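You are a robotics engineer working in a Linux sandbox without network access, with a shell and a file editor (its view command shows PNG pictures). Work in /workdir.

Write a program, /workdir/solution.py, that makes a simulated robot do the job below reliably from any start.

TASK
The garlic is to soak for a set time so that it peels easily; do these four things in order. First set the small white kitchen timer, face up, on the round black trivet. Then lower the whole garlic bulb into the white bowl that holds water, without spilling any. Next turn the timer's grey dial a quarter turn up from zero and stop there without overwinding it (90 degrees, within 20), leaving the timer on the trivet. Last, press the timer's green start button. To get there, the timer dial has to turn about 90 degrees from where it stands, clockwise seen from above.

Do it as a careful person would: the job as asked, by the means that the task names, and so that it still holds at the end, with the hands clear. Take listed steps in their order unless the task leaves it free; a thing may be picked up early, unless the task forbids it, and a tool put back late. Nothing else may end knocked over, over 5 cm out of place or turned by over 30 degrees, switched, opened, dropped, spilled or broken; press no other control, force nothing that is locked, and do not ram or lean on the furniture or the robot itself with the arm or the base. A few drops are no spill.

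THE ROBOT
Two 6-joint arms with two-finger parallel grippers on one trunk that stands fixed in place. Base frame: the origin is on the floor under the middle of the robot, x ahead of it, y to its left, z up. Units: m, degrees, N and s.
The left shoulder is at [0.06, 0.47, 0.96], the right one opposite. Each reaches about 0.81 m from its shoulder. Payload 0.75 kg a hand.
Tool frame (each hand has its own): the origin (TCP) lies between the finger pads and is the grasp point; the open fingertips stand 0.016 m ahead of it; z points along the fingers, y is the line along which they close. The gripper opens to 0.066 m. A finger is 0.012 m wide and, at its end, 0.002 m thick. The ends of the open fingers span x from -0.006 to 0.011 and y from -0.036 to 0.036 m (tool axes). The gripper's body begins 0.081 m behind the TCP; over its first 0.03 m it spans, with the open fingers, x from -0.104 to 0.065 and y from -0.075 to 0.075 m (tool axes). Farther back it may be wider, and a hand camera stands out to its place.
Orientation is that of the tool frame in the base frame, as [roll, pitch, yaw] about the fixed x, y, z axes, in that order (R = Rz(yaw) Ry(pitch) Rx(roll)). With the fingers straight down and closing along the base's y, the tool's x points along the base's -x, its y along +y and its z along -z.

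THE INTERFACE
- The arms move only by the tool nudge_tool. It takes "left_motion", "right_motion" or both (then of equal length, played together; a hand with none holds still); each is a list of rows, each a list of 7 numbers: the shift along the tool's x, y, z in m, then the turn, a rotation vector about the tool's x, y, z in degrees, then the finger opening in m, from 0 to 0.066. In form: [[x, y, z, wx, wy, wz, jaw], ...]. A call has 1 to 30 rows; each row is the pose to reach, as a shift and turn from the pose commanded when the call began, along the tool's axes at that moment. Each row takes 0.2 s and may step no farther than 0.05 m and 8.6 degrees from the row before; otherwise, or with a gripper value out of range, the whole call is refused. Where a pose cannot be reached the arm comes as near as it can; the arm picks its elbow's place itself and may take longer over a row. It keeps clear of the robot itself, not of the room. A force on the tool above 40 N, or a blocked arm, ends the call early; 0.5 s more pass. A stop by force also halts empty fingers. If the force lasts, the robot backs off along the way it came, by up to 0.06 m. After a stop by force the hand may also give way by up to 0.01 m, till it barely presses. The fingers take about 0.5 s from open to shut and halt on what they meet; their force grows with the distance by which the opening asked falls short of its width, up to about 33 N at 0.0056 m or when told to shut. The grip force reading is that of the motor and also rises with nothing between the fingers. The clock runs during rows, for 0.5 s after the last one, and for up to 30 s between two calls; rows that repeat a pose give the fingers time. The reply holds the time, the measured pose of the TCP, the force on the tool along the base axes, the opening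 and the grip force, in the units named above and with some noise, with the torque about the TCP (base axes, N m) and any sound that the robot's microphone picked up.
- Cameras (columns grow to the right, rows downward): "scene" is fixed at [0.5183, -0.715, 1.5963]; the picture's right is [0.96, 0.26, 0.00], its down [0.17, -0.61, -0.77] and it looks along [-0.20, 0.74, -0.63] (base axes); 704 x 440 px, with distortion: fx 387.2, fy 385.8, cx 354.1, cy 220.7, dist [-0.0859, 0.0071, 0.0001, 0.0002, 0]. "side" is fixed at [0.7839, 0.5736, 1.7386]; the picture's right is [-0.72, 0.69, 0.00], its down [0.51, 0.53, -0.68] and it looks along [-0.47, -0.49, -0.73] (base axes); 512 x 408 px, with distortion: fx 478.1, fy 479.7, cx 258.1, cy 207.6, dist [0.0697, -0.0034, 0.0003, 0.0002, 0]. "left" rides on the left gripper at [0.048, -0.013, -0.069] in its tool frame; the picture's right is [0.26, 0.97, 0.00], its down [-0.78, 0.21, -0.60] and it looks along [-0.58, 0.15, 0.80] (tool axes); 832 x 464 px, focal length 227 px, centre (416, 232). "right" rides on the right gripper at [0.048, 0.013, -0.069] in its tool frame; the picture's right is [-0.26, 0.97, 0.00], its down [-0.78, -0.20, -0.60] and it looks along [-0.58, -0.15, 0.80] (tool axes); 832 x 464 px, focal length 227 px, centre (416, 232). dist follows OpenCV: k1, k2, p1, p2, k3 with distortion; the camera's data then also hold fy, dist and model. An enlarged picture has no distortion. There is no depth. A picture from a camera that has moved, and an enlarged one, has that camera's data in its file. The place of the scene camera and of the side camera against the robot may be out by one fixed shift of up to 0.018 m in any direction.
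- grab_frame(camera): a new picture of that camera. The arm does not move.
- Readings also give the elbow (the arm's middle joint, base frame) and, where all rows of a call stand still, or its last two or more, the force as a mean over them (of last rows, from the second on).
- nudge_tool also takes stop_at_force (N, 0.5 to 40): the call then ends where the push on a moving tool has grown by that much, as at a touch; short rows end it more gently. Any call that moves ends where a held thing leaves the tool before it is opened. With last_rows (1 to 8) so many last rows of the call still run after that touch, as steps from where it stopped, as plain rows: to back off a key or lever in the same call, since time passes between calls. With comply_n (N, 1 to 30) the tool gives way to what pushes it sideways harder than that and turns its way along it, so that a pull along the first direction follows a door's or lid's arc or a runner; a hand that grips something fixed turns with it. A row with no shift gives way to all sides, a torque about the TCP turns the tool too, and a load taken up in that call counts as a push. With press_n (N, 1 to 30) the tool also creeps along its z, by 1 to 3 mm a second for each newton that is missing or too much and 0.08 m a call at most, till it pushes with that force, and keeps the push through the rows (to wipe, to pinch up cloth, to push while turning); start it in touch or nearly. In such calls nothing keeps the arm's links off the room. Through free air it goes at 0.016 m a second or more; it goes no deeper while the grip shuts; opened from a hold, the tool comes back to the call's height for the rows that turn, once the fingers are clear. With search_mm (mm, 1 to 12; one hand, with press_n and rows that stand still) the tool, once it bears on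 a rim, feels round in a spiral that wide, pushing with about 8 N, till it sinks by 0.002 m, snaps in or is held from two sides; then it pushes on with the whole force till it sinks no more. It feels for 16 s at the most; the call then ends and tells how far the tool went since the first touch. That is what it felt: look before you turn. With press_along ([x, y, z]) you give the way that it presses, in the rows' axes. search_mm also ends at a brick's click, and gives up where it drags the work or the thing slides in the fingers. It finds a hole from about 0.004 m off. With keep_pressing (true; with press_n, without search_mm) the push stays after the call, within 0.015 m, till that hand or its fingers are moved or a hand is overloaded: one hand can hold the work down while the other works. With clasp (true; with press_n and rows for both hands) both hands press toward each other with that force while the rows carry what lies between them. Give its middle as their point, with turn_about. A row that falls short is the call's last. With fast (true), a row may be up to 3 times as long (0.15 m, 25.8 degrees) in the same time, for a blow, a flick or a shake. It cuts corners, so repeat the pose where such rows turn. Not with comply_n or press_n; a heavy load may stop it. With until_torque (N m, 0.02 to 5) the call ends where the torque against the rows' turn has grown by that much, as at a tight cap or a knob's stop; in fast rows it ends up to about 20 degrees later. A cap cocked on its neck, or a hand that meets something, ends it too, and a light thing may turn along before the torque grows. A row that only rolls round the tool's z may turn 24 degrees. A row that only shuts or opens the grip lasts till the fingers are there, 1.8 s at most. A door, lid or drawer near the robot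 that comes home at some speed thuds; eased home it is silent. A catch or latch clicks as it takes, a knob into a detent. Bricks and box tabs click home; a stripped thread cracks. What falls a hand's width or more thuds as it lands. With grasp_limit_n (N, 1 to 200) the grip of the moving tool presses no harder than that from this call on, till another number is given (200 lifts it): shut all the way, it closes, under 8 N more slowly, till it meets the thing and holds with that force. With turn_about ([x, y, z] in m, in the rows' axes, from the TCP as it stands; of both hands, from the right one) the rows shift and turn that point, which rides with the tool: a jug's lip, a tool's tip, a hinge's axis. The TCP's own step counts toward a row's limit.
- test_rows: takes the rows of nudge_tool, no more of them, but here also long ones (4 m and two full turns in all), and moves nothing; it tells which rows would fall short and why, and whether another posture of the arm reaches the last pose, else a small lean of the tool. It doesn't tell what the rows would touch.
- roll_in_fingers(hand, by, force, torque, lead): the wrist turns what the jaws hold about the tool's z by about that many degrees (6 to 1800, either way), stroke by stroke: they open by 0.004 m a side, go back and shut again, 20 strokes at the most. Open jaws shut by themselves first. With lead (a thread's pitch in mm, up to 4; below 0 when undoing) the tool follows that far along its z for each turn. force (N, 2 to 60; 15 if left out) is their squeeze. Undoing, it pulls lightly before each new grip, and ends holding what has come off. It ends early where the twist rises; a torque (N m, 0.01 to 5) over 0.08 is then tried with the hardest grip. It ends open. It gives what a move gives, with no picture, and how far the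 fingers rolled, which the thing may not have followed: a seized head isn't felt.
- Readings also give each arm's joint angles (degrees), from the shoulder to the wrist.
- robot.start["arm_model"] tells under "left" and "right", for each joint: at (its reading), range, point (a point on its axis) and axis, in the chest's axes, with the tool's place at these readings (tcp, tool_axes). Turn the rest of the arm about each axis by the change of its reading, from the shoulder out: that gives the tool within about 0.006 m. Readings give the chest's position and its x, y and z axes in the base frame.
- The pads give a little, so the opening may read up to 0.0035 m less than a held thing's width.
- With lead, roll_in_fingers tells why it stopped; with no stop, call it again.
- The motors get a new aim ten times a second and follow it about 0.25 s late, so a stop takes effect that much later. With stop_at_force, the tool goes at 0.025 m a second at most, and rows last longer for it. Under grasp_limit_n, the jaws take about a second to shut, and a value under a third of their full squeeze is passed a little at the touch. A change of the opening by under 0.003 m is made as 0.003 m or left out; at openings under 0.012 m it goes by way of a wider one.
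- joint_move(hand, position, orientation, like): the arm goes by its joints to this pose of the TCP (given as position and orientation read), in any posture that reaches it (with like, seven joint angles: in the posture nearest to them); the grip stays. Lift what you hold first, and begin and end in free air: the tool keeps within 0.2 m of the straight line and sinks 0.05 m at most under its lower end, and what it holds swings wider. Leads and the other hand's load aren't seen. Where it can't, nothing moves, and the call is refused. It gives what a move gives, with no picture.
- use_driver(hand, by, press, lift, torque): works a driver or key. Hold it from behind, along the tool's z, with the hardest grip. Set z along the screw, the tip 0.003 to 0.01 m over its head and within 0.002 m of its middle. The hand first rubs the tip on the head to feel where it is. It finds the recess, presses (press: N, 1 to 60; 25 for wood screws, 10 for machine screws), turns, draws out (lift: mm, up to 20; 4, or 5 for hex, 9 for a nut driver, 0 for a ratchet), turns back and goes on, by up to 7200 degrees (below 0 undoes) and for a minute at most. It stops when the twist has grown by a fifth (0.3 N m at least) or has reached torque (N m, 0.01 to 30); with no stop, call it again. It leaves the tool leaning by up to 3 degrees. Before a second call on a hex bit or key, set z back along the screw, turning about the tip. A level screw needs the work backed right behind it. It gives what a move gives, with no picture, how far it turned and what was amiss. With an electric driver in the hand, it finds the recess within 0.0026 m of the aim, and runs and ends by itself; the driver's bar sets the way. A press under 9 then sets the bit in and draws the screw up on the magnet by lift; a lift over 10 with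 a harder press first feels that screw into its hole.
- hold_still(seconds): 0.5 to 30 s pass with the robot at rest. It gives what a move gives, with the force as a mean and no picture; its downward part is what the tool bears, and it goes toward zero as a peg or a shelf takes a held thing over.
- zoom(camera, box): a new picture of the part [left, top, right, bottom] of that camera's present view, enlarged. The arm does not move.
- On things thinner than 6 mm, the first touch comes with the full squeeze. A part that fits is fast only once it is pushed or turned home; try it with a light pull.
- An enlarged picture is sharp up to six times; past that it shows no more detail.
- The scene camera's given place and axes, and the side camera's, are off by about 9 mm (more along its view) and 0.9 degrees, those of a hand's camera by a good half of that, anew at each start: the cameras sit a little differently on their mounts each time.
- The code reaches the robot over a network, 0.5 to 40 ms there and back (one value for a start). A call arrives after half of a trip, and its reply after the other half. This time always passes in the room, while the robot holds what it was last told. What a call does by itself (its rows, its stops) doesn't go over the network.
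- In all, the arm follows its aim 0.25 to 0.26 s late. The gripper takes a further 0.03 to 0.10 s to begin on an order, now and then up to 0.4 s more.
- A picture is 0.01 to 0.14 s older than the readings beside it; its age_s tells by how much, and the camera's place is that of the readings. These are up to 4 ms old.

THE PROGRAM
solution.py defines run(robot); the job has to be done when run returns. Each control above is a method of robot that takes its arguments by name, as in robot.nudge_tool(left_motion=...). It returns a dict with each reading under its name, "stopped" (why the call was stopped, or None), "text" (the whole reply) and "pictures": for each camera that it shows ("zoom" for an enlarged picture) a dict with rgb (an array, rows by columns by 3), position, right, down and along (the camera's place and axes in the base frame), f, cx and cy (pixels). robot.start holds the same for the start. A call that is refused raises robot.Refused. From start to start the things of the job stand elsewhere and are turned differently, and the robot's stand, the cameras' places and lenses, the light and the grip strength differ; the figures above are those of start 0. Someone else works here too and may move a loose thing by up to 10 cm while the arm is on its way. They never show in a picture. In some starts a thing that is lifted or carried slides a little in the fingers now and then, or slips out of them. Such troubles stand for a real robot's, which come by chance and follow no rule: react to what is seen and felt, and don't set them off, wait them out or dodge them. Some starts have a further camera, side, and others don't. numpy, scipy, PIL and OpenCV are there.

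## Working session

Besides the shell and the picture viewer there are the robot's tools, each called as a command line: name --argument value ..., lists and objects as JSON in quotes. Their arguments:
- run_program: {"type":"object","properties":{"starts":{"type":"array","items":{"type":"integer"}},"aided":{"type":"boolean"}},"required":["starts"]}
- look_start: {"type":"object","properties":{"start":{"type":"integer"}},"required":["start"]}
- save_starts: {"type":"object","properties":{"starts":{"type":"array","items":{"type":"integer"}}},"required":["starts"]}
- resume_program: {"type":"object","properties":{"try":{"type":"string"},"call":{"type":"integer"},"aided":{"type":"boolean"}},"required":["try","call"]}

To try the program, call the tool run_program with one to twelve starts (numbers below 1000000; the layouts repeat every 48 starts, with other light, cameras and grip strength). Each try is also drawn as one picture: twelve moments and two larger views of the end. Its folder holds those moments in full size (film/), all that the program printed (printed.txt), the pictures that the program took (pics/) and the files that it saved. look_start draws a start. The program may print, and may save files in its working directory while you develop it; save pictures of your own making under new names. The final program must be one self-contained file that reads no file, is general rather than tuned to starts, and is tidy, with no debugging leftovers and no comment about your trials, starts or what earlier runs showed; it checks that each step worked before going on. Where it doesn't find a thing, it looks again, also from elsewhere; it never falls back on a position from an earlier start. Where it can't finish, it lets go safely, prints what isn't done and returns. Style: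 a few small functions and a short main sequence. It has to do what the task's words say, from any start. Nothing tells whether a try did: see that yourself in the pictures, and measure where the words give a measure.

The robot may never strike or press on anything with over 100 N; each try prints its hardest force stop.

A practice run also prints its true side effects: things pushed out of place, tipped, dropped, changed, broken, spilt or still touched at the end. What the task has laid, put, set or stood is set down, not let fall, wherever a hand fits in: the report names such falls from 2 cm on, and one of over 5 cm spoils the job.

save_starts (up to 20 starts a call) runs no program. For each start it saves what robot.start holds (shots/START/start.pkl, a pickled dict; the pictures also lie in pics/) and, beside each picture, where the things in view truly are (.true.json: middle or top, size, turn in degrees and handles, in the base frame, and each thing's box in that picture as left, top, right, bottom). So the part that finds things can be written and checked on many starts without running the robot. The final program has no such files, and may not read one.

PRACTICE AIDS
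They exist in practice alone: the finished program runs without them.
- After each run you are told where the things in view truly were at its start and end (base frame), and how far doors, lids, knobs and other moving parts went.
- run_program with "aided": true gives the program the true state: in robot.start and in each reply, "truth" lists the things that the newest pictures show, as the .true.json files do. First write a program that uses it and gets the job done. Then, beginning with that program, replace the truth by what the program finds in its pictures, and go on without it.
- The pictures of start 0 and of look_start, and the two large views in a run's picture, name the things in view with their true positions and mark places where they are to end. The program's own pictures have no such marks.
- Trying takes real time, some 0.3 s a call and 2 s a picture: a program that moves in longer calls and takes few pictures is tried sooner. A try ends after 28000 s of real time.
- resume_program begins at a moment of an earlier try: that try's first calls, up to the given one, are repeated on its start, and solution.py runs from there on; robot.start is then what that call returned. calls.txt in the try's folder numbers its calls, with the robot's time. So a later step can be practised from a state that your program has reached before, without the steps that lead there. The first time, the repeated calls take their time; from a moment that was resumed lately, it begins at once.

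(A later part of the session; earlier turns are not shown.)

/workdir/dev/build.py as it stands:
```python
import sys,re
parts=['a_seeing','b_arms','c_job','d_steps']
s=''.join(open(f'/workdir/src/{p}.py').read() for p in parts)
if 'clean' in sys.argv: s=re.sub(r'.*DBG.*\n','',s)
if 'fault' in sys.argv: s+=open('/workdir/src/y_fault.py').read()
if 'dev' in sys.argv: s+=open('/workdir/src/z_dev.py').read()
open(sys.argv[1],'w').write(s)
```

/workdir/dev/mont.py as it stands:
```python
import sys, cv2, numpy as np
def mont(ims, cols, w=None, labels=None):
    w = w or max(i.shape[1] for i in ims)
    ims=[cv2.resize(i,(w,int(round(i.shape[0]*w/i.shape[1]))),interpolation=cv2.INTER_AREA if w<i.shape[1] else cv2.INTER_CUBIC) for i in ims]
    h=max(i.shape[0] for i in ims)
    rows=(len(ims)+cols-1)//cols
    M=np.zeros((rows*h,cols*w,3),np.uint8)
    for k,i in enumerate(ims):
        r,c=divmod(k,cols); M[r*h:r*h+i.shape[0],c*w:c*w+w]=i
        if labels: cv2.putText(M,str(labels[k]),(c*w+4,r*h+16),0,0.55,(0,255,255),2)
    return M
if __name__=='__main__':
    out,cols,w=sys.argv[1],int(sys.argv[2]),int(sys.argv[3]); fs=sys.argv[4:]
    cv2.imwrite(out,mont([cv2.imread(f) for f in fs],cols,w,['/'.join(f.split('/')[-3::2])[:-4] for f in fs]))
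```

View /workdir/pics/ends.png

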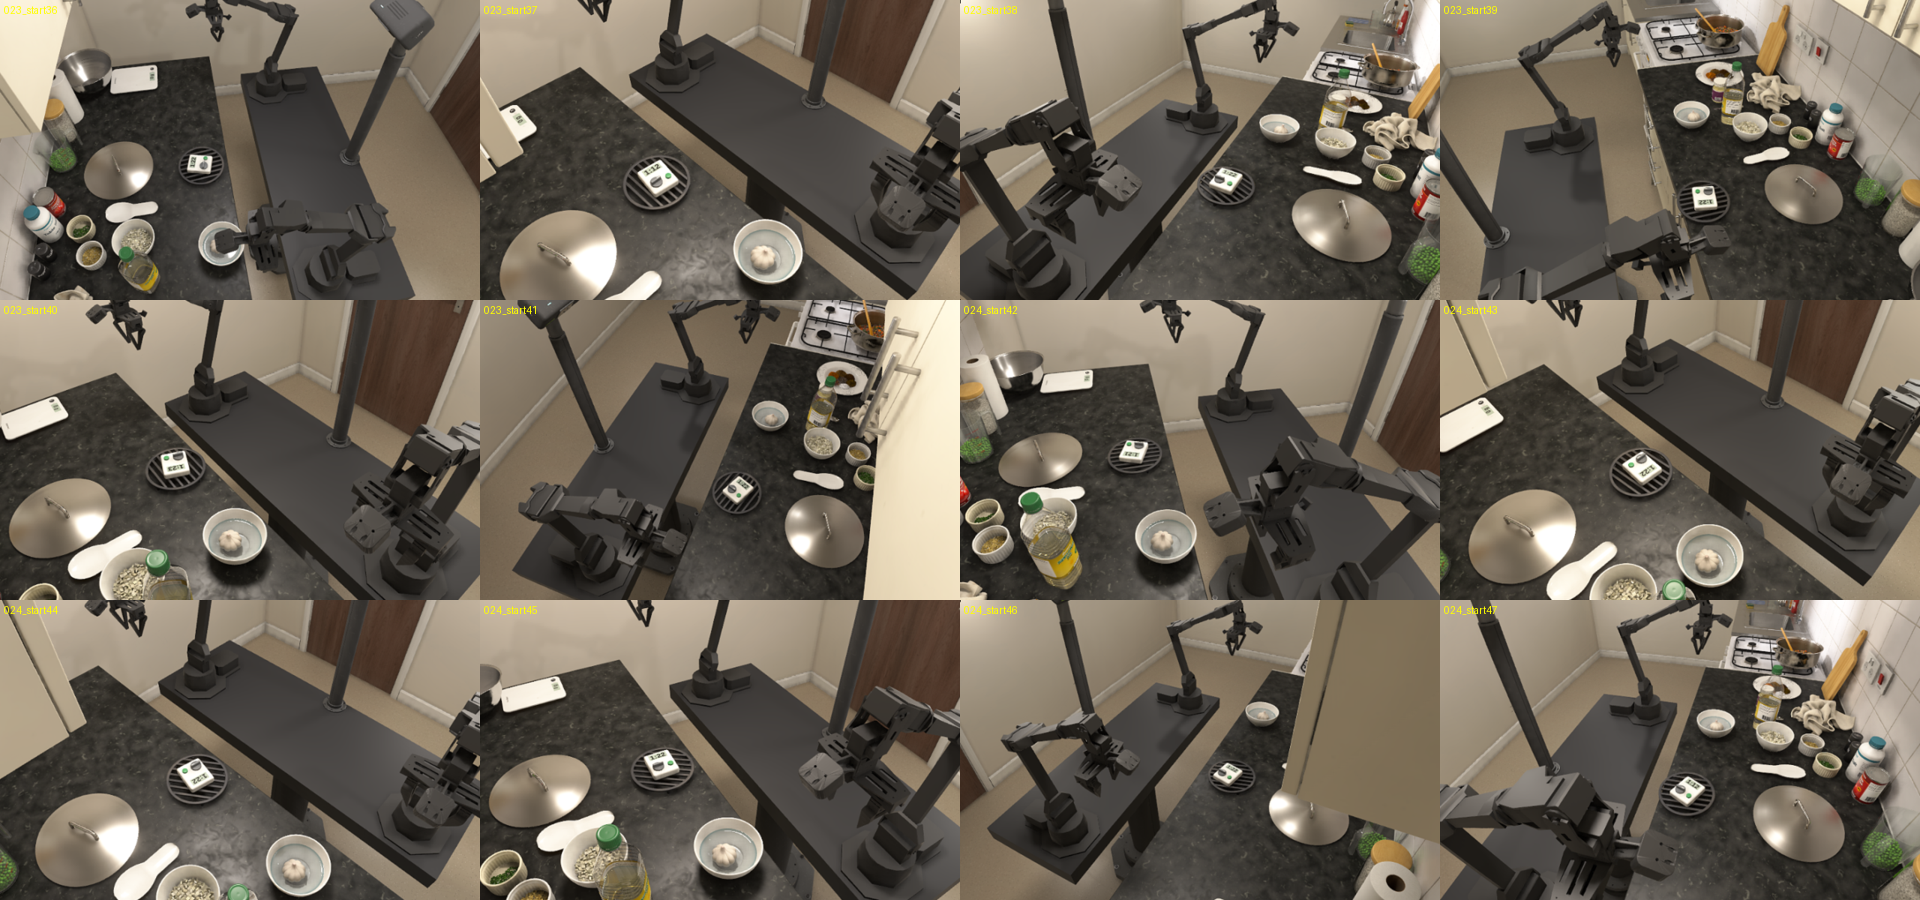

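run_program --starts '[4801,9602,14405,19206,24010,28811,33617,38419,43224,48026,52833,57635]'

```text
start 4801: the program ran to its end; ended at 147 s after 117 calls; force stops 0; side effects: none; picture: runs/025_start4801/film.png
truly, at the start (base frame, m): kitchen timer middle [0.372, -0.11, 0.931], turned -80.0 degrees; trivet middle [0.453, 0.135, 0.929], turned 3.0 degrees; garlic bulb middle [0.368, 0.326, 0.946], turned 125.0 degrees; cereal bowl middle [0.45, 0.474, 0.954], turned -85.0 degrees; timer dial middle [0.352, -0.099, 0.948], turned to 0.0 degrees (shut 0.0, open 300.0); timer start button middle [0.356, -0.134, 0.945], slid to -0.0 (shut 0.0, open 0.002); kitchen scale tare button middle [0.619, -0.495, 0.939], slid to -0.0 (shut 0.0, open 0.002)
truly, at the end (base frame, m): kitchen timer middle [0.447, 0.161, 0.949], turned -90.0 degrees; trivet middle [0.453, 0.135, 0.929], turned 3.0 degrees; garlic bulb middle [0.457, 0.473, 0.963], turned 151.0 degrees; cereal bowl middle [0.45, 0.474, 0.954], turned -85.0 degrees; timer dial middle [0.429, 0.174, 0.966], turned to 86.0 degrees (shut 0.0, open 300.0); timer start button middle [0.427, 0.139, 0.963], slid to -0.0 (shut 0.0, open 0.002); lid middle [0.655, 0.52, 1.187], turned -120.0 degrees; sunflower oil bottle middle [0.655, 0.52, 1.056], turned -120.0 degrees; kitchen scale tare button middle [0.619, -0.495, 0.939], slid to -0.0 (shut 0.0, open 0.002); jar lid middle [0.655, 0.675, 1.02], turned -130.0 degrees
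truly, parts that move: timer dial turns from 0 (shut) to 300 (open) degrees: 0 at the start, 0 to 86 on the way, 86 at the end; timer start button slides from 0 (shut) to 2 (open) mm: -0 at the start, -0 to 2.5 on the way, -0 at the end; kitchen scale tare button slides from 0 (shut) to 2 (open) mm: -0 at the start, -0 to -0 on the way, -0 at the end; left pan cupboard door turns from 0 (shut) to 108 (open) degrees: 0 at the start, 0 to 0 on the way, 0 at the end; top drawer slides from 0 (shut) to 475 (open) mm: 0 at the start, 0 to 0 on the way, 0 at the end
Setback: the timer is not where it was.

start 9602: the program ran to its end; ended at 182 s after 129 calls; force stops 0; side effects: none; picture: runs/025_start9602/film.png
truly, at the start (base frame, m): kitchen timer middle [0.335, -0.137, 0.931], turned 46.0 degrees; trivet middle [0.346, 0.055, 0.929], turned -90.0 degrees; garlic bulb middle [0.42, 0.19, 0.946], turned 175.0 degrees; cereal bowl middle [0.399, 0.42, 0.954], turned 49.0 degrees; timer dial middle [0.338, -0.16, 0.948], turned to 0.0 degrees (shut 0.0, open 300.0); timer start button middle [0.364, -0.136, 0.945], slid to -0.0 (shut 0.0, open 0.002); kitchen scale tare button middle [0.569, -0.545, 0.939], slid to -0.0 (shut 0.0, open 0.002); lid middle [0.605, 0.47, 1.187], turned -120.0 degrees; kitchen scale middle [0.655, -0.49, 0.929], turned -90.0 degrees; sunflower oil bottle middle [0.605, 0.47, 1.056], turned -120.0 degrees; onion bowl middle [0.635, 0.345, 0.957], turned -90.0 degrees
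truly, at the end (base frame, m): kitchen timer middle [0.339, 0.059, 0.949], turned -40.0 degrees; trivet middle [0.346, 0.056, 0.929], turned -90.0 degrees; garlic bulb middle [0.408, 0.417, 0.963], turned -155.0 degrees; cereal bowl middle [0.399, 0.42, 0.954], turned 49.0 degrees; timer dial middle [0.316, 0.054, 0.966], turned to 86.4 degrees (shut 0.0, open 300.0); timer start button middle [0.342, 0.03, 0.963], slid to -0.0 (shut 0.0, open 0.002); lid middle [0.605, 0.47, 1.187], turned -120.0 degrees; sunflower oil bottle middle [0.605, 0.47, 1.056], turned -120.0 degrees; jar lid middle [0.605, 0.625, 1.02], turned -130.0 degrees; kitchen scale tare button middle [0.569, -0.545, 0.939], slid to -0.0 (shut 0.0, open 0.002); garlic paste jar middle [0.605, 0.625, 0.971], turned -130.0 degrees; onion bowl middle [0.635, 0.345, 0.957], turned -90.0 degrees; teaspoon middle [0.625, 0.55, 0.927], turned -10.0 degrees; kitchen scale middle [0.655, -0.49, 0.929], turned -90.0 degrees
truly, parts that move: timer dial turns from 0 (shut) to 300 (open) degrees: 0 at the start, 0 to 86.4 on the way, 86.4 at the end; timer start button slides from 0 (shut) to 2 (open) mm: -0 at the start, -0 to 2.5 on the way, -0 at the end; kitchen scale tare button slides from 0 (shut) to 2 (open) mm: -0 at the start, -0 to -0 on the way, -0 at the end; top drawer slides from 0 (shut) to 475 (open) mm: 0 at the start, 0 to 0 on the way, 0 at the end
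Setback: the timer is not where it was.

start 14405: the program ran to its end; ended at 172 s after 135 calls; force stops 0; side effects: none; picture: runs/025_start14405/film.png
truly, at the start (base frame, m): kitchen timer middle [0.643, -0.289, 0.931], turned -114.0 degrees; trivet middle [0.64, -0.13, 0.929], turned -90.0 degrees; garlic bulb middle [0.533, 0.014, 0.946], turned 58.0 degrees; cereal bowl middle [0.566, 0.231, 0.954], turned -178.0 degrees; timer dial middle [0.632, -0.269, 0.948], turned to 0.0 degrees (shut 0.0, open 300.0); timer start button middle [0.616, -0.3, 0.945], slid to -0.0 (shut 0.0, open 0.002)
truly, at the end (base frame, m): kitchen timer middle [0.627, -0.14, 0.949], turned -22.0 degrees; trivet middle [0.638, -0.132, 0.929], turned -91.0 degrees; garlic bulb middle [0.578, 0.227, 0.964], turned 63.0 degrees; cereal bowl middle [0.566, 0.231, 0.954], turned -178.0 degrees; timer dial middle [0.607, -0.152, 0.966], turned to 88.2 degrees (shut 0.0, open 300.0); timer start button middle [0.639, -0.167, 0.963], slid to -0.0 (shut 0.0, open 0.002)
truly, parts that move: timer dial turns from 0 (shut) to 300 (open) degrees: 0 at the start, 0 to 88.2 on the way, 88.2 at the end; timer start button slides from 0 (shut) to 2 (open) mm: -0 at the start, -0 to 2.5 on the way, -0 at the end; left pan cupboard door turns from 0 (shut) to 108 (open) degrees: 0 at the start, 0 to 0 on the way, 0 at the end; top drawer slides from 0 (shut) to 475 (open) mm: 0 at the start, 0 to 0 on the way, 0 at the end
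Setback: the garlic is not where it was.

start 19206: the program ran to its end; ended at 335 s after 231 calls; force stops 0; side effects: none; picture: runs/025_start19206/film.png
truly, at the start (base frame, m): kitchen timer middle [0.637, -0.287, 0.931], turned 168.0 degrees; trivet middle [0.563, -0.044, 0.929], turned 67.0 degrees; garlic bulb middle [0.518, 0.117, 0.946], turned 2.0 degrees; cereal bowl middle [0.623, 0.284, 0.954], turned 18.0 degrees; timer dial middle [0.654, -0.272, 0.948], turned to 0.0 degrees (shut 0.0, open 300.0); timer start button middle [0.621, -0.263, 0.945], slid to -0.0 (shut 0.0, open 0.002)
truly, at the end (base frame, m): kitchen timer middle [0.552, -0.052, 0.949], turned -100.0 degrees; trivet middle [0.563, -0.044, 0.929], turned 67.0 degrees; garlic bulb middle [0.529, 0.121, 0.946], turned 3.0 degrees; cereal bowl middle [0.623, 0.284, 0.954], turned 18.0 degrees; timer dial middle [0.536, -0.035, 0.966], turned to 0.0 degrees (shut 0.0, open 300.0); timer start button middle [0.528, -0.069, 0.963], slid to -0.0 (shut 0.0, open 0.002)
truly, parts that move: timer dial turns from 0 (shut) to 300 (open) degrees: 0 at the start, 0 to 0 on the way, 0 at the end; timer start button slides from 0 (shut) to 2 (open) mm: -0 at the start, -0 to -0 on the way, -0 at the end; kitchen scale tare button slides from 0 (shut) to 2 (open) mm: -0 at the start, -0 to -0 on the way, -0 at the end; left pan cupboard door turns from 0 (shut) to 108 (open) degrees: 0 at the start, 0 to 0 on the way, 0 at the end; top drawer slides from 0 (shut) to 475 (open) mm: 0 at the start, 0 to 0 on the way, 0 at the end
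Setback: the bowl is not where it was.
Setback: the bowl is not where it was.
Setback: the bowl is not where it was.
Setback: the bowl is not where it was.
Setback: the bowl is not where it was.
Setback: the bowl is not where it was.
Setback: the bowl is not where it was.
Setback: the bowl is not where it was.
Not done: lower the garlic into the water; wind the dial a quarter turn; press the start button

start 24010: the program ran to its end; ended at 163 s after 125 calls; force stops 0; side effects: none; picture: runs/025_start24010/film.png
truly, at the start (base frame, m): kitchen timer middle [0.598, -0.213, 0.931], turned -82.0 degrees; trivet middle [0.555, 0.0, 0.929], turned -174.0 degrees; garlic bulb middle [0.474, 0.148, 0.946], turned -113.0 degrees; cereal bowl middle [0.566, 0.332, 0.954], turned -100.0 degrees; timer dial middle [0.578, -0.202, 0.948], turned to 0.0 degrees (shut 0.0, open 300.0); timer start button middle [0.581, -0.237, 0.945], slid to -0.0 (shut 0.0, open 0.002)
truly, at the end (base frame, m): kitchen timer middle [0.541, -0.01, 0.949], turned -15.0 degrees; trivet middle [0.555, -0.003, 0.929], turned -176.0 degrees; garlic bulb middle [0.574, 0.328, 0.963], turned -91.0 degrees; cereal bowl middle [0.566, 0.332, 0.954], turned -100.0 degrees; timer dial middle [0.523, -0.024, 0.966], turned to 87.8 degrees (shut 0.0, open 300.0); timer start button middle [0.556, -0.034, 0.963], slid to -0.0 (shut 0.0, open 0.002)
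truly, parts that move: timer dial turns from 0 (shut) to 300 (open) degrees: 0 at the start, 0 to 87.9 on the way, 87.8 at the end; timer start button slides from 0 (shut) to 2 (open) mm: -0 at the start, -0 to 2.5 on the way, -0 at the end; kitchen scale tare button slides from 0 (shut) to 2 (open) mm: -0 at the start, -0 to -0 on the way, -0 at the end; left pan cupboard door turns from 0 (shut) to 108 (open) degrees: 0 at the start, 0 to 0 on the way, 0 at the end; top drawer slides from 0 (shut) to 475 (open) mm: 0 at the start, 0 to 0 on the way, 0 at the end

start 28811: the program ran to its end; ended at 140 s after 111 calls; force stops 0; side effects: none; picture: runs/025_start28811/film.png
truly, at the start (base frame, m): kitchen timer middle [0.49, -0.282, 0.931], turned -22.0 degrees; trivet middle [0.557, -0.096, 0.929], turned -88.0 degrees; garlic bulb middle [0.548, 0.07, 0.946], turned -82.0 degrees; cereal bowl middle [0.535, 0.308, 0.954], turned 25.0 degrees; timer dial middle [0.47, -0.293, 0.948], turned to 0.0 degrees (shut 0.0, open 300.0); timer start button middle [0.502, -0.308, 0.945], slid to -0.0 (shut 0.0, open 0.002)
truly, at the end (base frame, m): kitchen timer middle [0.545, -0.113, 0.949], turned -16.0 degrees; trivet middle [0.555, -0.099, 0.929], turned -90.0 degrees; garlic bulb middle [0.542, 0.303, 0.963], turned -64.0 degrees; cereal bowl middle [0.535, 0.308, 0.954], turned 25.0 degrees; timer dial middle [0.527, -0.126, 0.966], turned to 85.0 degrees (shut 0.0, open 300.0); timer start button middle [0.56, -0.138, 0.963], slid to -0.0 (shut 0.0, open 0.002)
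truly, parts that move: timer dial turns from 0 (shut) to 300 (open) degrees: 0 at the start, 0 to 85 on the way, 85 at the end; timer start button slides from 0 (shut) to 2 (open) mm: -0 at the start, -0 to 2.5 on the way, -0 at the end; top drawer slides from 0 (shut) to 475 (open) mm: 0 at the start, 0 to 0 on the way, 0 at the end; second drawer slides from 0 (shut) to 475 (open) mm: 0 at the start, 0 to 0 on the way, 0 at the end

start 33617: the program ran to its end; ended at 180 s after 125 calls; force stops 0; side effects: none; picture: runs/025_start33617/film.png
truly, at the start (base frame, m): kitchen timer middle [0.376, -0.118, 0.931], turned -93.0 degrees; trivet middle [0.396, 0.136, 0.929], turned -97.0 degrees; garlic bulb middle [0.464, 0.313, 0.946], turned -122.0 degrees; cereal bowl middle [0.4, 0.536, 0.954], turned -163.0 degrees; timer dial middle [0.359, -0.103, 0.948], turned to 0.0 degrees (shut 0.0, open 300.0); timer start button middle [0.355, -0.138, 0.945], slid to -0.0 (shut 0.0, open 0.002); kitchen scale tare button middle [0.569, -0.445, 0.939], slid to -0.0 (shut 0.0, open 0.002); lid middle [0.605, 0.57, 1.187], turned -120.0 degrees; kitchen scale middle [0.655, -0.39, 0.929], turned -90.0 degrees; onion bowl middle [0.635, 0.445, 0.957], turned -90.0 degrees; sunflower oil bottle middle [0.605, 0.57, 1.056], turned -120.0 degrees; spoon rest middle [0.655, 0.31, 0.932], turned 2.0 degrees
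truly, at the end (base frame, m): kitchen timer middle [0.398, 0.138, 0.949], turned -31.0 degrees; trivet middle [0.396, 0.137, 0.929], turned -97.0 degrees; garlic bulb middle [0.408, 0.538, 0.963], turned -89.0 degrees; cereal bowl middle [0.4, 0.536, 0.954], turned -163.0 degrees; timer dial middle [0.377, 0.129, 0.966], turned to 89.5 degrees (shut 0.0, open 300.0); timer start button middle [0.406, 0.11, 0.963], slid to -0.0 (shut 0.0, open 0.002); lid middle [0.605, 0.57, 1.187], turned -120.0 degrees; sunflower oil bottle middle [0.605, 0.57, 1.056], turned -120.0 degrees; kitchen scale tare button middle [0.569, -0.445, 0.939], slid to -0.0 (shut 0.0, open 0.002); onion bowl middle [0.635, 0.445, 0.957], turned -90.0 degrees; jar lid middle [0.605, 0.725, 1.02], turned -130.0 degrees; kitchen scale middle [0.655, -0.39, 0.929], turned -90.0 degrees
truly, parts that move: timer dial turns from 0 (shut) to 300 (open) degrees: 0 at the start, 0 to 89.5 on the way, 89.5 at the end; timer start button slides from 0 (shut) to 2 (open) mm: -0 at the start, -0 to 2.5 on the way, -0 at the end; kitchen scale tare button slides from 0 (shut) to 2 (open) mm: -0 at the start, -0 to -0 on the way, -0 at the end; wall cupboard light button slides from 0 (shut) to 2 (open) mm: -0 at the start, -0 to -0 on the way, -0 at the end; top drawer slides from 0 (shut) to 475 (open) mm: 0 at the start, 0 to 0 on the way, 0 at the end
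Setback: the timer is not where it was.

start 38419: the program ran to its end; ended at 142 s after 115 calls; force stops 0; side effects: none; picture: runs/025_start38419/film.png
truly, at the start (base frame, m): kitchen timer middle [0.396, -0.197, 0.931], turned -36.0 degrees; trivet middle [0.404, -0.028, 0.929], turned -88.0 degrees; garlic bulb middle [0.454, 0.159, 0.946], turned -103.0 degrees; cereal bowl middle [0.419, 0.356, 0.954], turned -135.0 degrees; timer dial middle [0.374, -0.203, 0.948], turned to 0.0 degrees (shut 0.0, open 300.0); timer start button middle [0.401, -0.226, 0.945], slid to -0.0 (shut 0.0, open 0.002); kitchen scale tare button middle [0.619, -0.595, 0.939], slid to -0.0 (shut 0.0, open 0.002)
truly, at the end (base frame, m): kitchen timer middle [0.377, -0.025, 0.949], turned -4.0 degrees; trivet middle [0.404, -0.028, 0.929], turned -88.0 degrees; garlic bulb middle [0.427, 0.352, 0.963], turned -82.0 degrees; cereal bowl middle [0.419, 0.356, 0.954], turned -135.0 degrees; timer dial middle [0.362, -0.042, 0.966], turned to 83.3 degrees (shut 0.0, open 300.0); timer start button middle [0.397, -0.046, 0.963], slid to -0.0 (shut 0.0, open 0.002); lid middle [0.655, 0.42, 1.187], turned -120.0 degrees; sunflower oil bottle middle [0.655, 0.42, 1.056], turned -120.0 degrees; jar lid middle [0.655, 0.575, 1.02], turned -130.0 degrees; kitchen scale tare button middle [0.619, -0.595, 0.939], slid to -0.0 (shut 0.0, open 0.002); garlic paste jar middle [0.655, 0.575, 0.971], turned -130.0 degrees
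truly, parts that move: timer dial turns from 0 (shut) to 300 (open) degrees: 0 at the start, 0 to 83.3 on the way, 83.3 at the end; timer start button slides from 0 (shut) to 2 (open) mm: -0 at the start, -0 to 2.5 on the way, -0 at the end; kitchen scale tare button slides from 0 (shut) to 2 (open) mm: -0 at the start, -0 to -0 on the way, -0 at the end; left pan cupboard door turns from 0 (shut) to 108 (open) degrees: 0 at the start, 0 to 0 on the way, 0 at the end; top drawer slides from 0 (shut) to 475 (open) mm: 0 at the start, 0 to 0 on the way, 0 at the end
Setback: the timer is not where it was.

start 43224: the program ran to its end; ended at 149 s after 110 calls; force stops 0; side effects: none; picture: runs/025_start43224/film.png
truly, at the start (base frame, m): kitchen timer middle [0.386, -0.242, 0.931], turned -169.0 degrees; trivet middle [0.327, -0.047, 0.929], turned -70.0 degrees; garlic bulb middle [0.323, 0.122, 0.946], turned 161.0 degrees; cereal bowl middle [0.383, 0.273, 0.954], turned 36.0 degrees; timer dial middle [0.396, -0.222, 0.948], turned to 0.0 degrees (shut 0.0, open 300.0); timer start button middle [0.362, -0.226, 0.945], slid to -0.0 (shut 0.0, open 0.002); lid middle [0.555, 0.37, 1.187], turned -120.0 degrees; jar lid middle [0.555, 0.525, 1.02], turned -130.0 degrees; sunflower oil bottle middle [0.555, 0.37, 1.056], turned -120.0 degrees; garlic paste jar middle [0.555, 0.525, 0.971], turned -130.0 degrees; teaspoon middle [0.575, 0.45, 0.927], turned -10.0 degrees; onion bowl middle [0.585, 0.245, 0.957], turned -90.0 degrees
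truly, at the end (base frame, m): kitchen timer middle [0.324, -0.046, 0.949], turned -9.0 degrees; trivet middle [0.327, -0.047, 0.929], turned -70.0 degrees; garlic bulb middle [0.389, 0.27, 0.963], turned -177.0 degrees; cereal bowl middle [0.383, 0.273, 0.954], turned 36.0 degrees; timer dial middle [0.308, -0.061, 0.966], turned to 89.7 degrees (shut 0.0, open 300.0); timer start button middle [0.342, -0.069, 0.963], slid to -0.0 (shut 0.0, open 0.002); lid middle [0.555, 0.37, 1.187], turned -120.0 degrees; jar lid middle [0.555, 0.525, 1.02], turned -130.0 degrees; sunflower oil bottle middle [0.555, 0.37, 1.056], turned -120.0 degrees; garlic paste jar middle [0.555, 0.525, 0.971], turned -130.0 degrees; kitchen scale tare button middle [0.519, -0.645, 0.939], slid to -0.0 (shut 0.0, open 0.002); teaspoon middle [0.575, 0.45, 0.927], turned -10.0 degrees; kitchen scale middle [0.605, -0.59, 0.929], turned -90.0 degrees; onion bowl middle [0.585, 0.245, 0.957], turned -90.0 degrees
truly, parts that move: timer dial turns from 0 (shut) to 300 (open) degrees: 0 at the start, 0 to 89.7 on the way, 89.7 at the end; timer start button slides from 0 (shut) to 2 (open) mm: -0 at the start, -0 to 2.5 on the way, -0 at the end; kitchen scale tare button slides from 0 (shut) to 2 (open) mm: -0 at the start, -0 to -0 on the way, -0 at the end

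start 48026: the program ran to its end; ended at 138 s after 105 calls; force stops 0; side effects: none; picture: runs/025_start48026/film.png
truly, at the start (base frame, m): kitchen timer middle [0.46, -0.314, 0.931], turned 2.0 degrees; trivet middle [0.461, -0.107, 0.929], turned 5.0 degrees; garlic bulb middle [0.41, 0.049, 0.946], turned -178.0 degrees; cereal bowl middle [0.423, 0.323, 0.954], turned 117.0 degrees; timer dial middle [0.447, -0.333, 0.948], turned to 0.0 degrees (shut 0.0, open 300.0); timer start button middle [0.482, -0.333, 0.945], slid to -0.0 (shut 0.0, open 0.002); lid middle [0.655, 0.32, 1.187], turned -120.0 degrees; jar lid middle [0.655, 0.475, 1.02], turned -130.0 degrees; sunflower oil bottle middle [0.655, 0.32, 1.056], turned -120.0 degrees; garlic paste jar middle [0.655, 0.475, 0.971], turned -130.0 degrees
truly, at the end (base frame, m): kitchen timer middle [0.467, -0.115, 0.949], turned -26.0 degrees; trivet middle [0.46, -0.108, 0.929], turned 4.0 degrees; garlic bulb middle [0.434, 0.32, 0.963], turned -150.0 degrees; cereal bowl middle [0.423, 0.323, 0.954], turned 117.0 degrees; timer dial middle [0.446, -0.125, 0.966], turned to 83.4 degrees (shut 0.0, open 300.0); timer start button middle [0.476, -0.142, 0.963], slid to -0.0 (shut 0.0, open 0.002); lid middle [0.655, 0.32, 1.187], turned -120.0 degrees; jar lid middle [0.655, 0.475, 1.02], turned -130.0 degrees; sunflower oil bottle middle [0.655, 0.32, 1.056], turned -120.0 degrees; garlic paste jar middle [0.655, 0.475, 0.971], turned -130.0 degrees
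truly, parts that move: timer dial turns from 0 (shut) to 300 (open) degrees: 0 at the start, 0 to 83.4 on the way, 83.4 at the end; timer start button slides from 0 (shut) to 2 (open) mm: -0 at the start, -0 to 2.5 on the way, -0 at the end; kitchen scale tare button slides from 0 (shut) to 2 (open) mm: -0 at the start, -0 to -0 on the way, -0 at the end; left pan cupboard door turns from 0 (shut) to 108 (open) degrees: 0 at the start, 0 to 0 on the way, 0 at the end

start 52833: the program ran to its end; ended at 150 s after 111 calls; force stops 0; side effects: none; picture: runs/025_start52833/film.png
truly, at the start (base frame, m): kitchen timer middle [0.567, -0.294, 0.931], turned 173.0 degrees; trivet middle [0.54, -0.03, 0.929], turned -90.0 degrees; garlic bulb middle [0.406, 0.165, 0.946], turned -164.0 degrees; cereal bowl middle [0.457, 0.324, 0.954], turned 33.0 degrees; timer dial middle [0.583, -0.278, 0.948], turned to 0.0 degrees (shut 0.0, open 300.0); timer start button middle [0.549, -0.272, 0.945], slid to -0.0 (shut 0.0, open 0.002)
truly, at the end (base frame, m): kitchen timer middle [0.526, -0.04, 0.949], turned 89.0 degrees; trivet middle [0.54, -0.031, 0.929], turned -90.0 degrees; garlic bulb middle [0.465, 0.321, 0.963], turned -142.0 degrees; cereal bowl middle [0.457, 0.324, 0.954], turned 33.0 degrees; timer dial middle [0.544, -0.054, 0.966], turned to 89.5 degrees (shut 0.0, open 300.0); timer start button middle [0.547, -0.02, 0.963], slid to -0.0 (shut 0.0, open 0.002); lid middle [0.705, 0.37, 1.187], turned -120.0 degrees; jar lid middle [0.705, 0.525, 1.02], turned -130.0 degrees; sunflower oil bottle middle [0.705, 0.37, 1.056], turned -120.0 degrees
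truly, parts that move: timer dial turns from 0 (shut) to 300 (open) degrees: 0 at the start, 0 to 89.5 on the way, 89.5 at the end; timer start button slides from 0 (shut) to 2 (open) mm: -0 at the start, -0 to 2.5 on the way, -0 at the end; kitchen scale tare button slides from 0 (shut) to 2 (open) mm: -0 at the start, -0 to -0 on the way, -0 at the end; left pan cupboard door turns from 0 (shut) to 108 (open) degrees: 0 at the start, 0 to 0 on the way, 0 at the end

start 57635: the program ran to its end; ended at 146 s after 113 calls; force stops 0; side effects: none; picture: runs/025_start57635/film.png
truly, at the start (base frame, m): kitchen timer middle [0.443, -0.276, 0.931], turned 51.0 degrees; trivet middle [0.466, -0.088, 0.929], turned 100.0 degrees; garlic bulb middle [0.381, 0.068, 0.946], turned -156.0 degrees; cereal bowl middle [0.48, 0.231, 0.954], turned 94.0 degrees; timer dial middle [0.448, -0.298, 0.948], turned to 0.0 degrees (shut 0.0, open 300.0); timer start button middle [0.472, -0.272, 0.945], slid to -0.0 (shut 0.0, open 0.002); lid middle [0.655, 0.32, 1.187], turned -120.0 degrees; jar lid middle [0.655, 0.475, 1.02], turned -130.0 degrees; sunflower oil bottle middle [0.655, 0.32, 1.056], turned -120.0 degrees; garlic paste jar middle [0.655, 0.475, 0.971], turned -130.0 degrees
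truly, at the end (base frame, m): kitchen timer middle [0.466, -0.086, 0.949], turned -15.0 degrees; trivet middle [0.466, -0.088, 0.929], turned 100.0 degrees; garlic bulb middle [0.488, 0.225, 0.963], turned -133.0 degrees; cereal bowl middle [0.48, 0.231, 0.954], turned 94.0 degrees; timer dial middle [0.448, -0.1, 0.966], turned to 84.9 degrees (shut 0.0, open 300.0); timer start button middle [0.481, -0.111, 0.963], slid to -0.0 (shut 0.0, open 0.002); lid middle [0.655, 0.32, 1.187], turned -120.0 degrees; jar lid middle [0.655, 0.475, 1.02], turned -130.0 degrees; sunflower oil bottle middle [0.655, 0.32, 1.056], turned -120.0 degrees; garlic paste jar middle [0.655, 0.475, 0.971], turned -130.0 degrees
truly, parts that move: timer dial turns from 0 (shut) to 300 (open) degrees: 0 at the start, 0 to 84.9 on the way, 84.9 at the end; timer start button slides from 0 (shut) to 2 (open) mm: -0 at the start, -0 to 2.5 on the way, -0 at the end; left pan cupboard door turns from 0 (shut) to 108 (open) degrees: 0 at the start, 0 to 0 on the way, 0 at the end
```

```bash
cd /workdir && ls runs/025_start19206/pics/*.png | xargs -n1 basename | tr '\n' ' '; sed -n 40,75p runs/025_start19206/calls.txt | tr '\n' ';'; python3 dev/build.py solution.py dev; cat dev/show.py
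```

```text
000_left.png 000_right.png 000_scene.png 000_side.png 002_left.png 006_right.png 010_left.png 014_right.png 016_right.png 017_zoom.png 020_right.png 022_right.png 025_right.png 027_right.png 031_right.png 047_right.png 048_zoom.png 050_right.png 054_left.png 056_left.png 058_left.png 061_left.png 070_left.png 082_left.png 085_left.png 087_left.png 089_left.png 098_left.png 110_left.png 112_left.png 115_left.png 117_left.png 125_left.png 137_left.png 139_left.png 141_left.png 143_left.png 152_left.png 163_left.png 165_left.png 168_left.png 170_left.png 178_left.png 189_left.png 191_left.png 193_left.png 195_left.png 203_left.png 214_left.png 217_left.png 219_left.png 221_left.png 230_left.png 241_left.png 243_left.png 245_left.png 247_left.png 256_left.png 267_left.png 40 57.6 s nudge_tool;41 57.6 s grab_frame;42 61.1 s nudge_tool;43 64.4 s nudge_tool;44 64.4 s grab_frame;45 67.0 s nudge_tool;46 67.0 s grab_frame;47 68.5 s nudge_tool;48 68.5 s grab_frame;49 69.6 s nudge_tool;50 69.6 s grab_frame;51 70.8 s nudge_tool;52 71.9 s nudge_tool;53 73.0 s nudge_tool;54 74.7 s nudge_tool;55 77.0 s nudge_tool;56 80.2 s nudge_tool;57 80.2 s grab_frame;58 81.1 s nudge_tool;59 84.6 s nudge_tool;60 87.6 s nudge_tool;61 88.9 s nudge_tool;62 89.8 s nudge_tool;63 90.7 s nudge_tool;64 92.2 s nudge_tool;65 94.3 s nudge_tool;66 96.9 s nudge_tool;67 96.9 s grab_frame;68 99.4 s nudge_tool;69 99.4 s grab_frame;70 101.7 s nudge_tool;71 101.7 s grab_frame;72 102.9 s nudge_tool;73 102.9 s grab_frame;74 104.0 s nudge_tool;75 105.2 s nudge_tool;import sys,pickle,cv2,numpy as np,glob; sys.path.insert(0,'/workdir/dev')
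from mont import mont
import sol
def load(run):
    L=pickle.load(open(f'/workdir/runs/{run}/log.pkl','rb'))
    L=[e for e in L if 'pic' in e]
    for e in L: e['pic']['rgb']=cv2.imdecode(e['pic']['rgb'],1)
    return L
def view(e): return sol.View(e['pic'],e['camera'],[sol.put(e['pose'],f) for f in sol.fingers(e['gap'])])
def draw(e):
    im=e['pic']['rgb'][...,::-1].copy(); v=view(e); n=e.get('name')
    if n:
        M={'timer':sol.TIMER,'garlic':sol.GARLIC,'bowl':sol.BOWL,'trivet':[(sol.rings([(.09,0)]),)]}[n]
        for p in M: cv2.polylines(im,[cv2.convexHull(np.int32(v.pixels(sol.put(e['place'],p[0]))*16))],True,(0,0,255) if e['off']>1 else (0,255,0),1,cv2.LINE_AA,4)
    return im
if __name__=='__main__':
    ims=[];lab=[]
    for a in sys.argv[3:]:
        run,ns=a.split(':'); L=load(run)
        for n in map(int,ns.split(',')):
            e=[e for e in L if e['n']==n][0]; ims.append(draw(e)); lab.append(f"{run[4:]} {n} {e.get('name')}")
    cv2.imwrite('/workdir/pics/m1.png',mont(ims,int(sys.argv[1]),int(sys.argv[2]),lab))
```

run_program --starts '[19206,14405,9602]' --aided true

```text
start 19206: the program ran to its end; ended at 342 s after 239 calls; force stops 0; side effects: none; picture: runs/026_start19206/film.png
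truly, at the start (base frame, m): kitchen timer middle [0.637, -0.287, 0.931], turned 168.0 degrees; trivet middle [0.563, -0.044, 0.929], turned 67.0 degrees; garlic bulb middle [0.518, 0.117, 0.946], turned 2.0 degrees; cereal bowl middle [0.623, 0.284, 0.954], turned 18.0 degrees; timer dial middle [0.654, -0.272, 0.948], turned to 0.0 degrees (shut 0.0, open 300.0); timer start button middle [0.621, -0.263, 0.945], slid to -0.0 (shut 0.0, open 0.002)
truly, at the end (base frame, m): kitchen timer middle [0.554, -0.053, 0.949], turned -101.0 degrees; trivet middle [0.563, -0.044, 0.929], turned 67.0 degrees; garlic bulb middle [0.52, 0.118, 0.946], turned 4.0 degrees; cereal bowl middle [0.623, 0.284, 0.954], turned 18.0 degrees; timer dial middle [0.539, -0.036, 0.966], turned to -0.0 degrees (shut 0.0, open 300.0); timer start button middle [0.53, -0.07, 0.963], slid to -0.0 (shut 0.0, open 0.002)
truly, parts that move: timer dial turns from 0 (shut) to 300 (open) degrees: 0 at the start, 0 to 0 on the way, -0 at the end; timer start button slides from 0 (shut) to 2 (open) mm: -0 at the start, -0 to -0 on the way, -0 at the end; kitchen scale tare button slides from 0 (shut) to 2 (open) mm: -0 at the start, -0 to -0 on the way, -0 at the end; left pan cupboard door turns from 0 (shut) to 108 (open) degrees: 0 at the start, 0 to 0 on the way, 0 at the end; top drawer slides from 0 (shut) to 475 (open) mm: 0 at the start, 0 to 0 on the way, 0 at the end
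Setback: the bowl is not where it was.
Setback: the bowl is not where it was.
Setback: the bowl is not where it was.
Setback: the bowl is not where it was.
Setback: the bowl is not where it was.
Setback: the bowl is not where it was.
Setback: the bowl is not where it was.
Setback: the bowl is not where it was.
Not done: lower the garlic into the water; wind the dial a quarter turn; press the start button

start 14405: the program ran to its end; ended at 163 s after 126 calls; force stops 0; side effects: none; picture: runs/026_start14405/film.png
truly, at the start (base frame, m): kitchen timer middle [0.643, -0.289, 0.931], turned -114.0 degrees; trivet middle [0.64, -0.13, 0.929], turned -90.0 degrees; garlic bulb middle [0.533, 0.014, 0.946], turned 58.0 degrees; cereal bowl middle [0.566, 0.231, 0.954], turned -178.0 degrees; timer dial middle [0.632, -0.269, 0.948], turned to 0.0 degrees (shut 0.0, open 300.0); timer start button middle [0.616, -0.3, 0.945], slid to -0.0 (shut 0.0, open 0.002)
truly, at the end (base frame, m): kitchen timer middle [0.627, -0.144, 0.949], turned -23.0 degrees; trivet middle [0.639, -0.132, 0.929], turned -92.0 degrees; garlic bulb middle [0.577, 0.226, 0.963], turned 87.0 degrees; cereal bowl middle [0.566, 0.231, 0.954], turned -178.0 degrees; timer dial middle [0.607, -0.155, 0.966], turned to 87.8 degrees (shut 0.0, open 300.0); timer start button middle [0.639, -0.17, 0.963], slid to -0.0 (shut 0.0, open 0.002)
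truly, parts that move: timer dial turns from 0 (shut) to 300 (open) degrees: 0 at the start, 0 to 87.8 on the way, 87.8 at the end; timer start button slides from 0 (shut) to 2 (open) mm: -0 at the start, -0 to 2.5 on the way, -0 at the end; left pan cupboard door turns from 0 (shut) to 108 (open) degrees: 0 at the start, 0 to 0 on the way, 0 at the end; top drawer slides from 0 (shut) to 475 (open) mm: 0 at the start, 0 to 0 on the way, 0 at the end

start 9602: the program ran to its end; ended at 153 s after 115 calls; force stops 0; side effects: none; picture: runs/026_start9602/film.png
truly, at the start (base frame, m): kitchen timer middle [0.335, -0.137, 0.931], turned 46.0 degrees; trivet middle [0.346, 0.055, 0.929], turned -90.0 degrees; garlic bulb middle [0.42, 0.19, 0.946], turned 175.0 degrees; cereal bowl middle [0.399, 0.42, 0.954], turned 49.0 degrees; timer dial middle [0.338, -0.16, 0.948], turned to 0.0 degrees (shut 0.0, open 300.0); timer start button middle [0.364, -0.136, 0.945], slid to -0.0 (shut 0.0, open 0.002); kitchen scale tare button middle [0.569, -0.545, 0.939], slid to -0.0 (shut 0.0, open 0.002); lid middle [0.605, 0.47, 1.187], turned -120.0 degrees; kitchen scale middle [0.655, -0.49, 0.929], turned -90.0 degrees; sunflower oil bottle middle [0.605, 0.47, 1.056], turned -120.0 degrees; onion bowl middle [0.635, 0.345, 0.957], turned -90.0 degrees
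truly, at the end (base frame, m): kitchen timer middle [0.345, 0.056, 0.949], turned 71.0 degrees; trivet middle [0.346, 0.056, 0.929], turned -90.0 degrees; garlic bulb middle [0.408, 0.417, 0.963], turned -155.0 degrees; cereal bowl middle [0.399, 0.42, 0.954], turned 49.0 degrees; timer dial middle [0.358, 0.037, 0.966], turned to 90.6 degrees (shut 0.0, open 300.0); timer start button middle [0.371, 0.07, 0.963], slid to -0.0 (shut 0.0, open 0.002); lid middle [0.605, 0.47, 1.187], turned -120.0 degrees; sunflower oil bottle middle [0.605, 0.47, 1.056], turned -120.0 degrees; jar lid middle [0.605, 0.625, 1.02], turned -130.0 degrees; kitchen scale tare button middle [0.569, -0.545, 0.939], slid to -0.0 (shut 0.0, open 0.002); garlic paste jar middle [0.605, 0.625, 0.971], turned -130.0 degrees; onion bowl middle [0.635, 0.345, 0.957], turned -90.0 degrees; teaspoon middle [0.625, 0.55, 0.927], turned -10.0 degrees; kitchen scale middle [0.655, -0.49, 0.929], turned -90.0 degrees
truly, parts that move: timer dial turns from 0 (shut) to 300 (open) degrees: 0 at the start, 0 to 90.6 on the way, 90.6 at the end; timer start button slides from 0 (shut) to 2 (open) mm: -0 at the start, -0 to 2.5 on the way, -0 at the end; kitchen scale tare button slides from 0 (shut) to 2 (open) mm: -0 at the start, -0 to -0 on the way, -0 at the end; top drawer slides from 0 (shut) to 475 (open) mm: 0 at the start, 0 to 0 on the way, 0 at the end
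```

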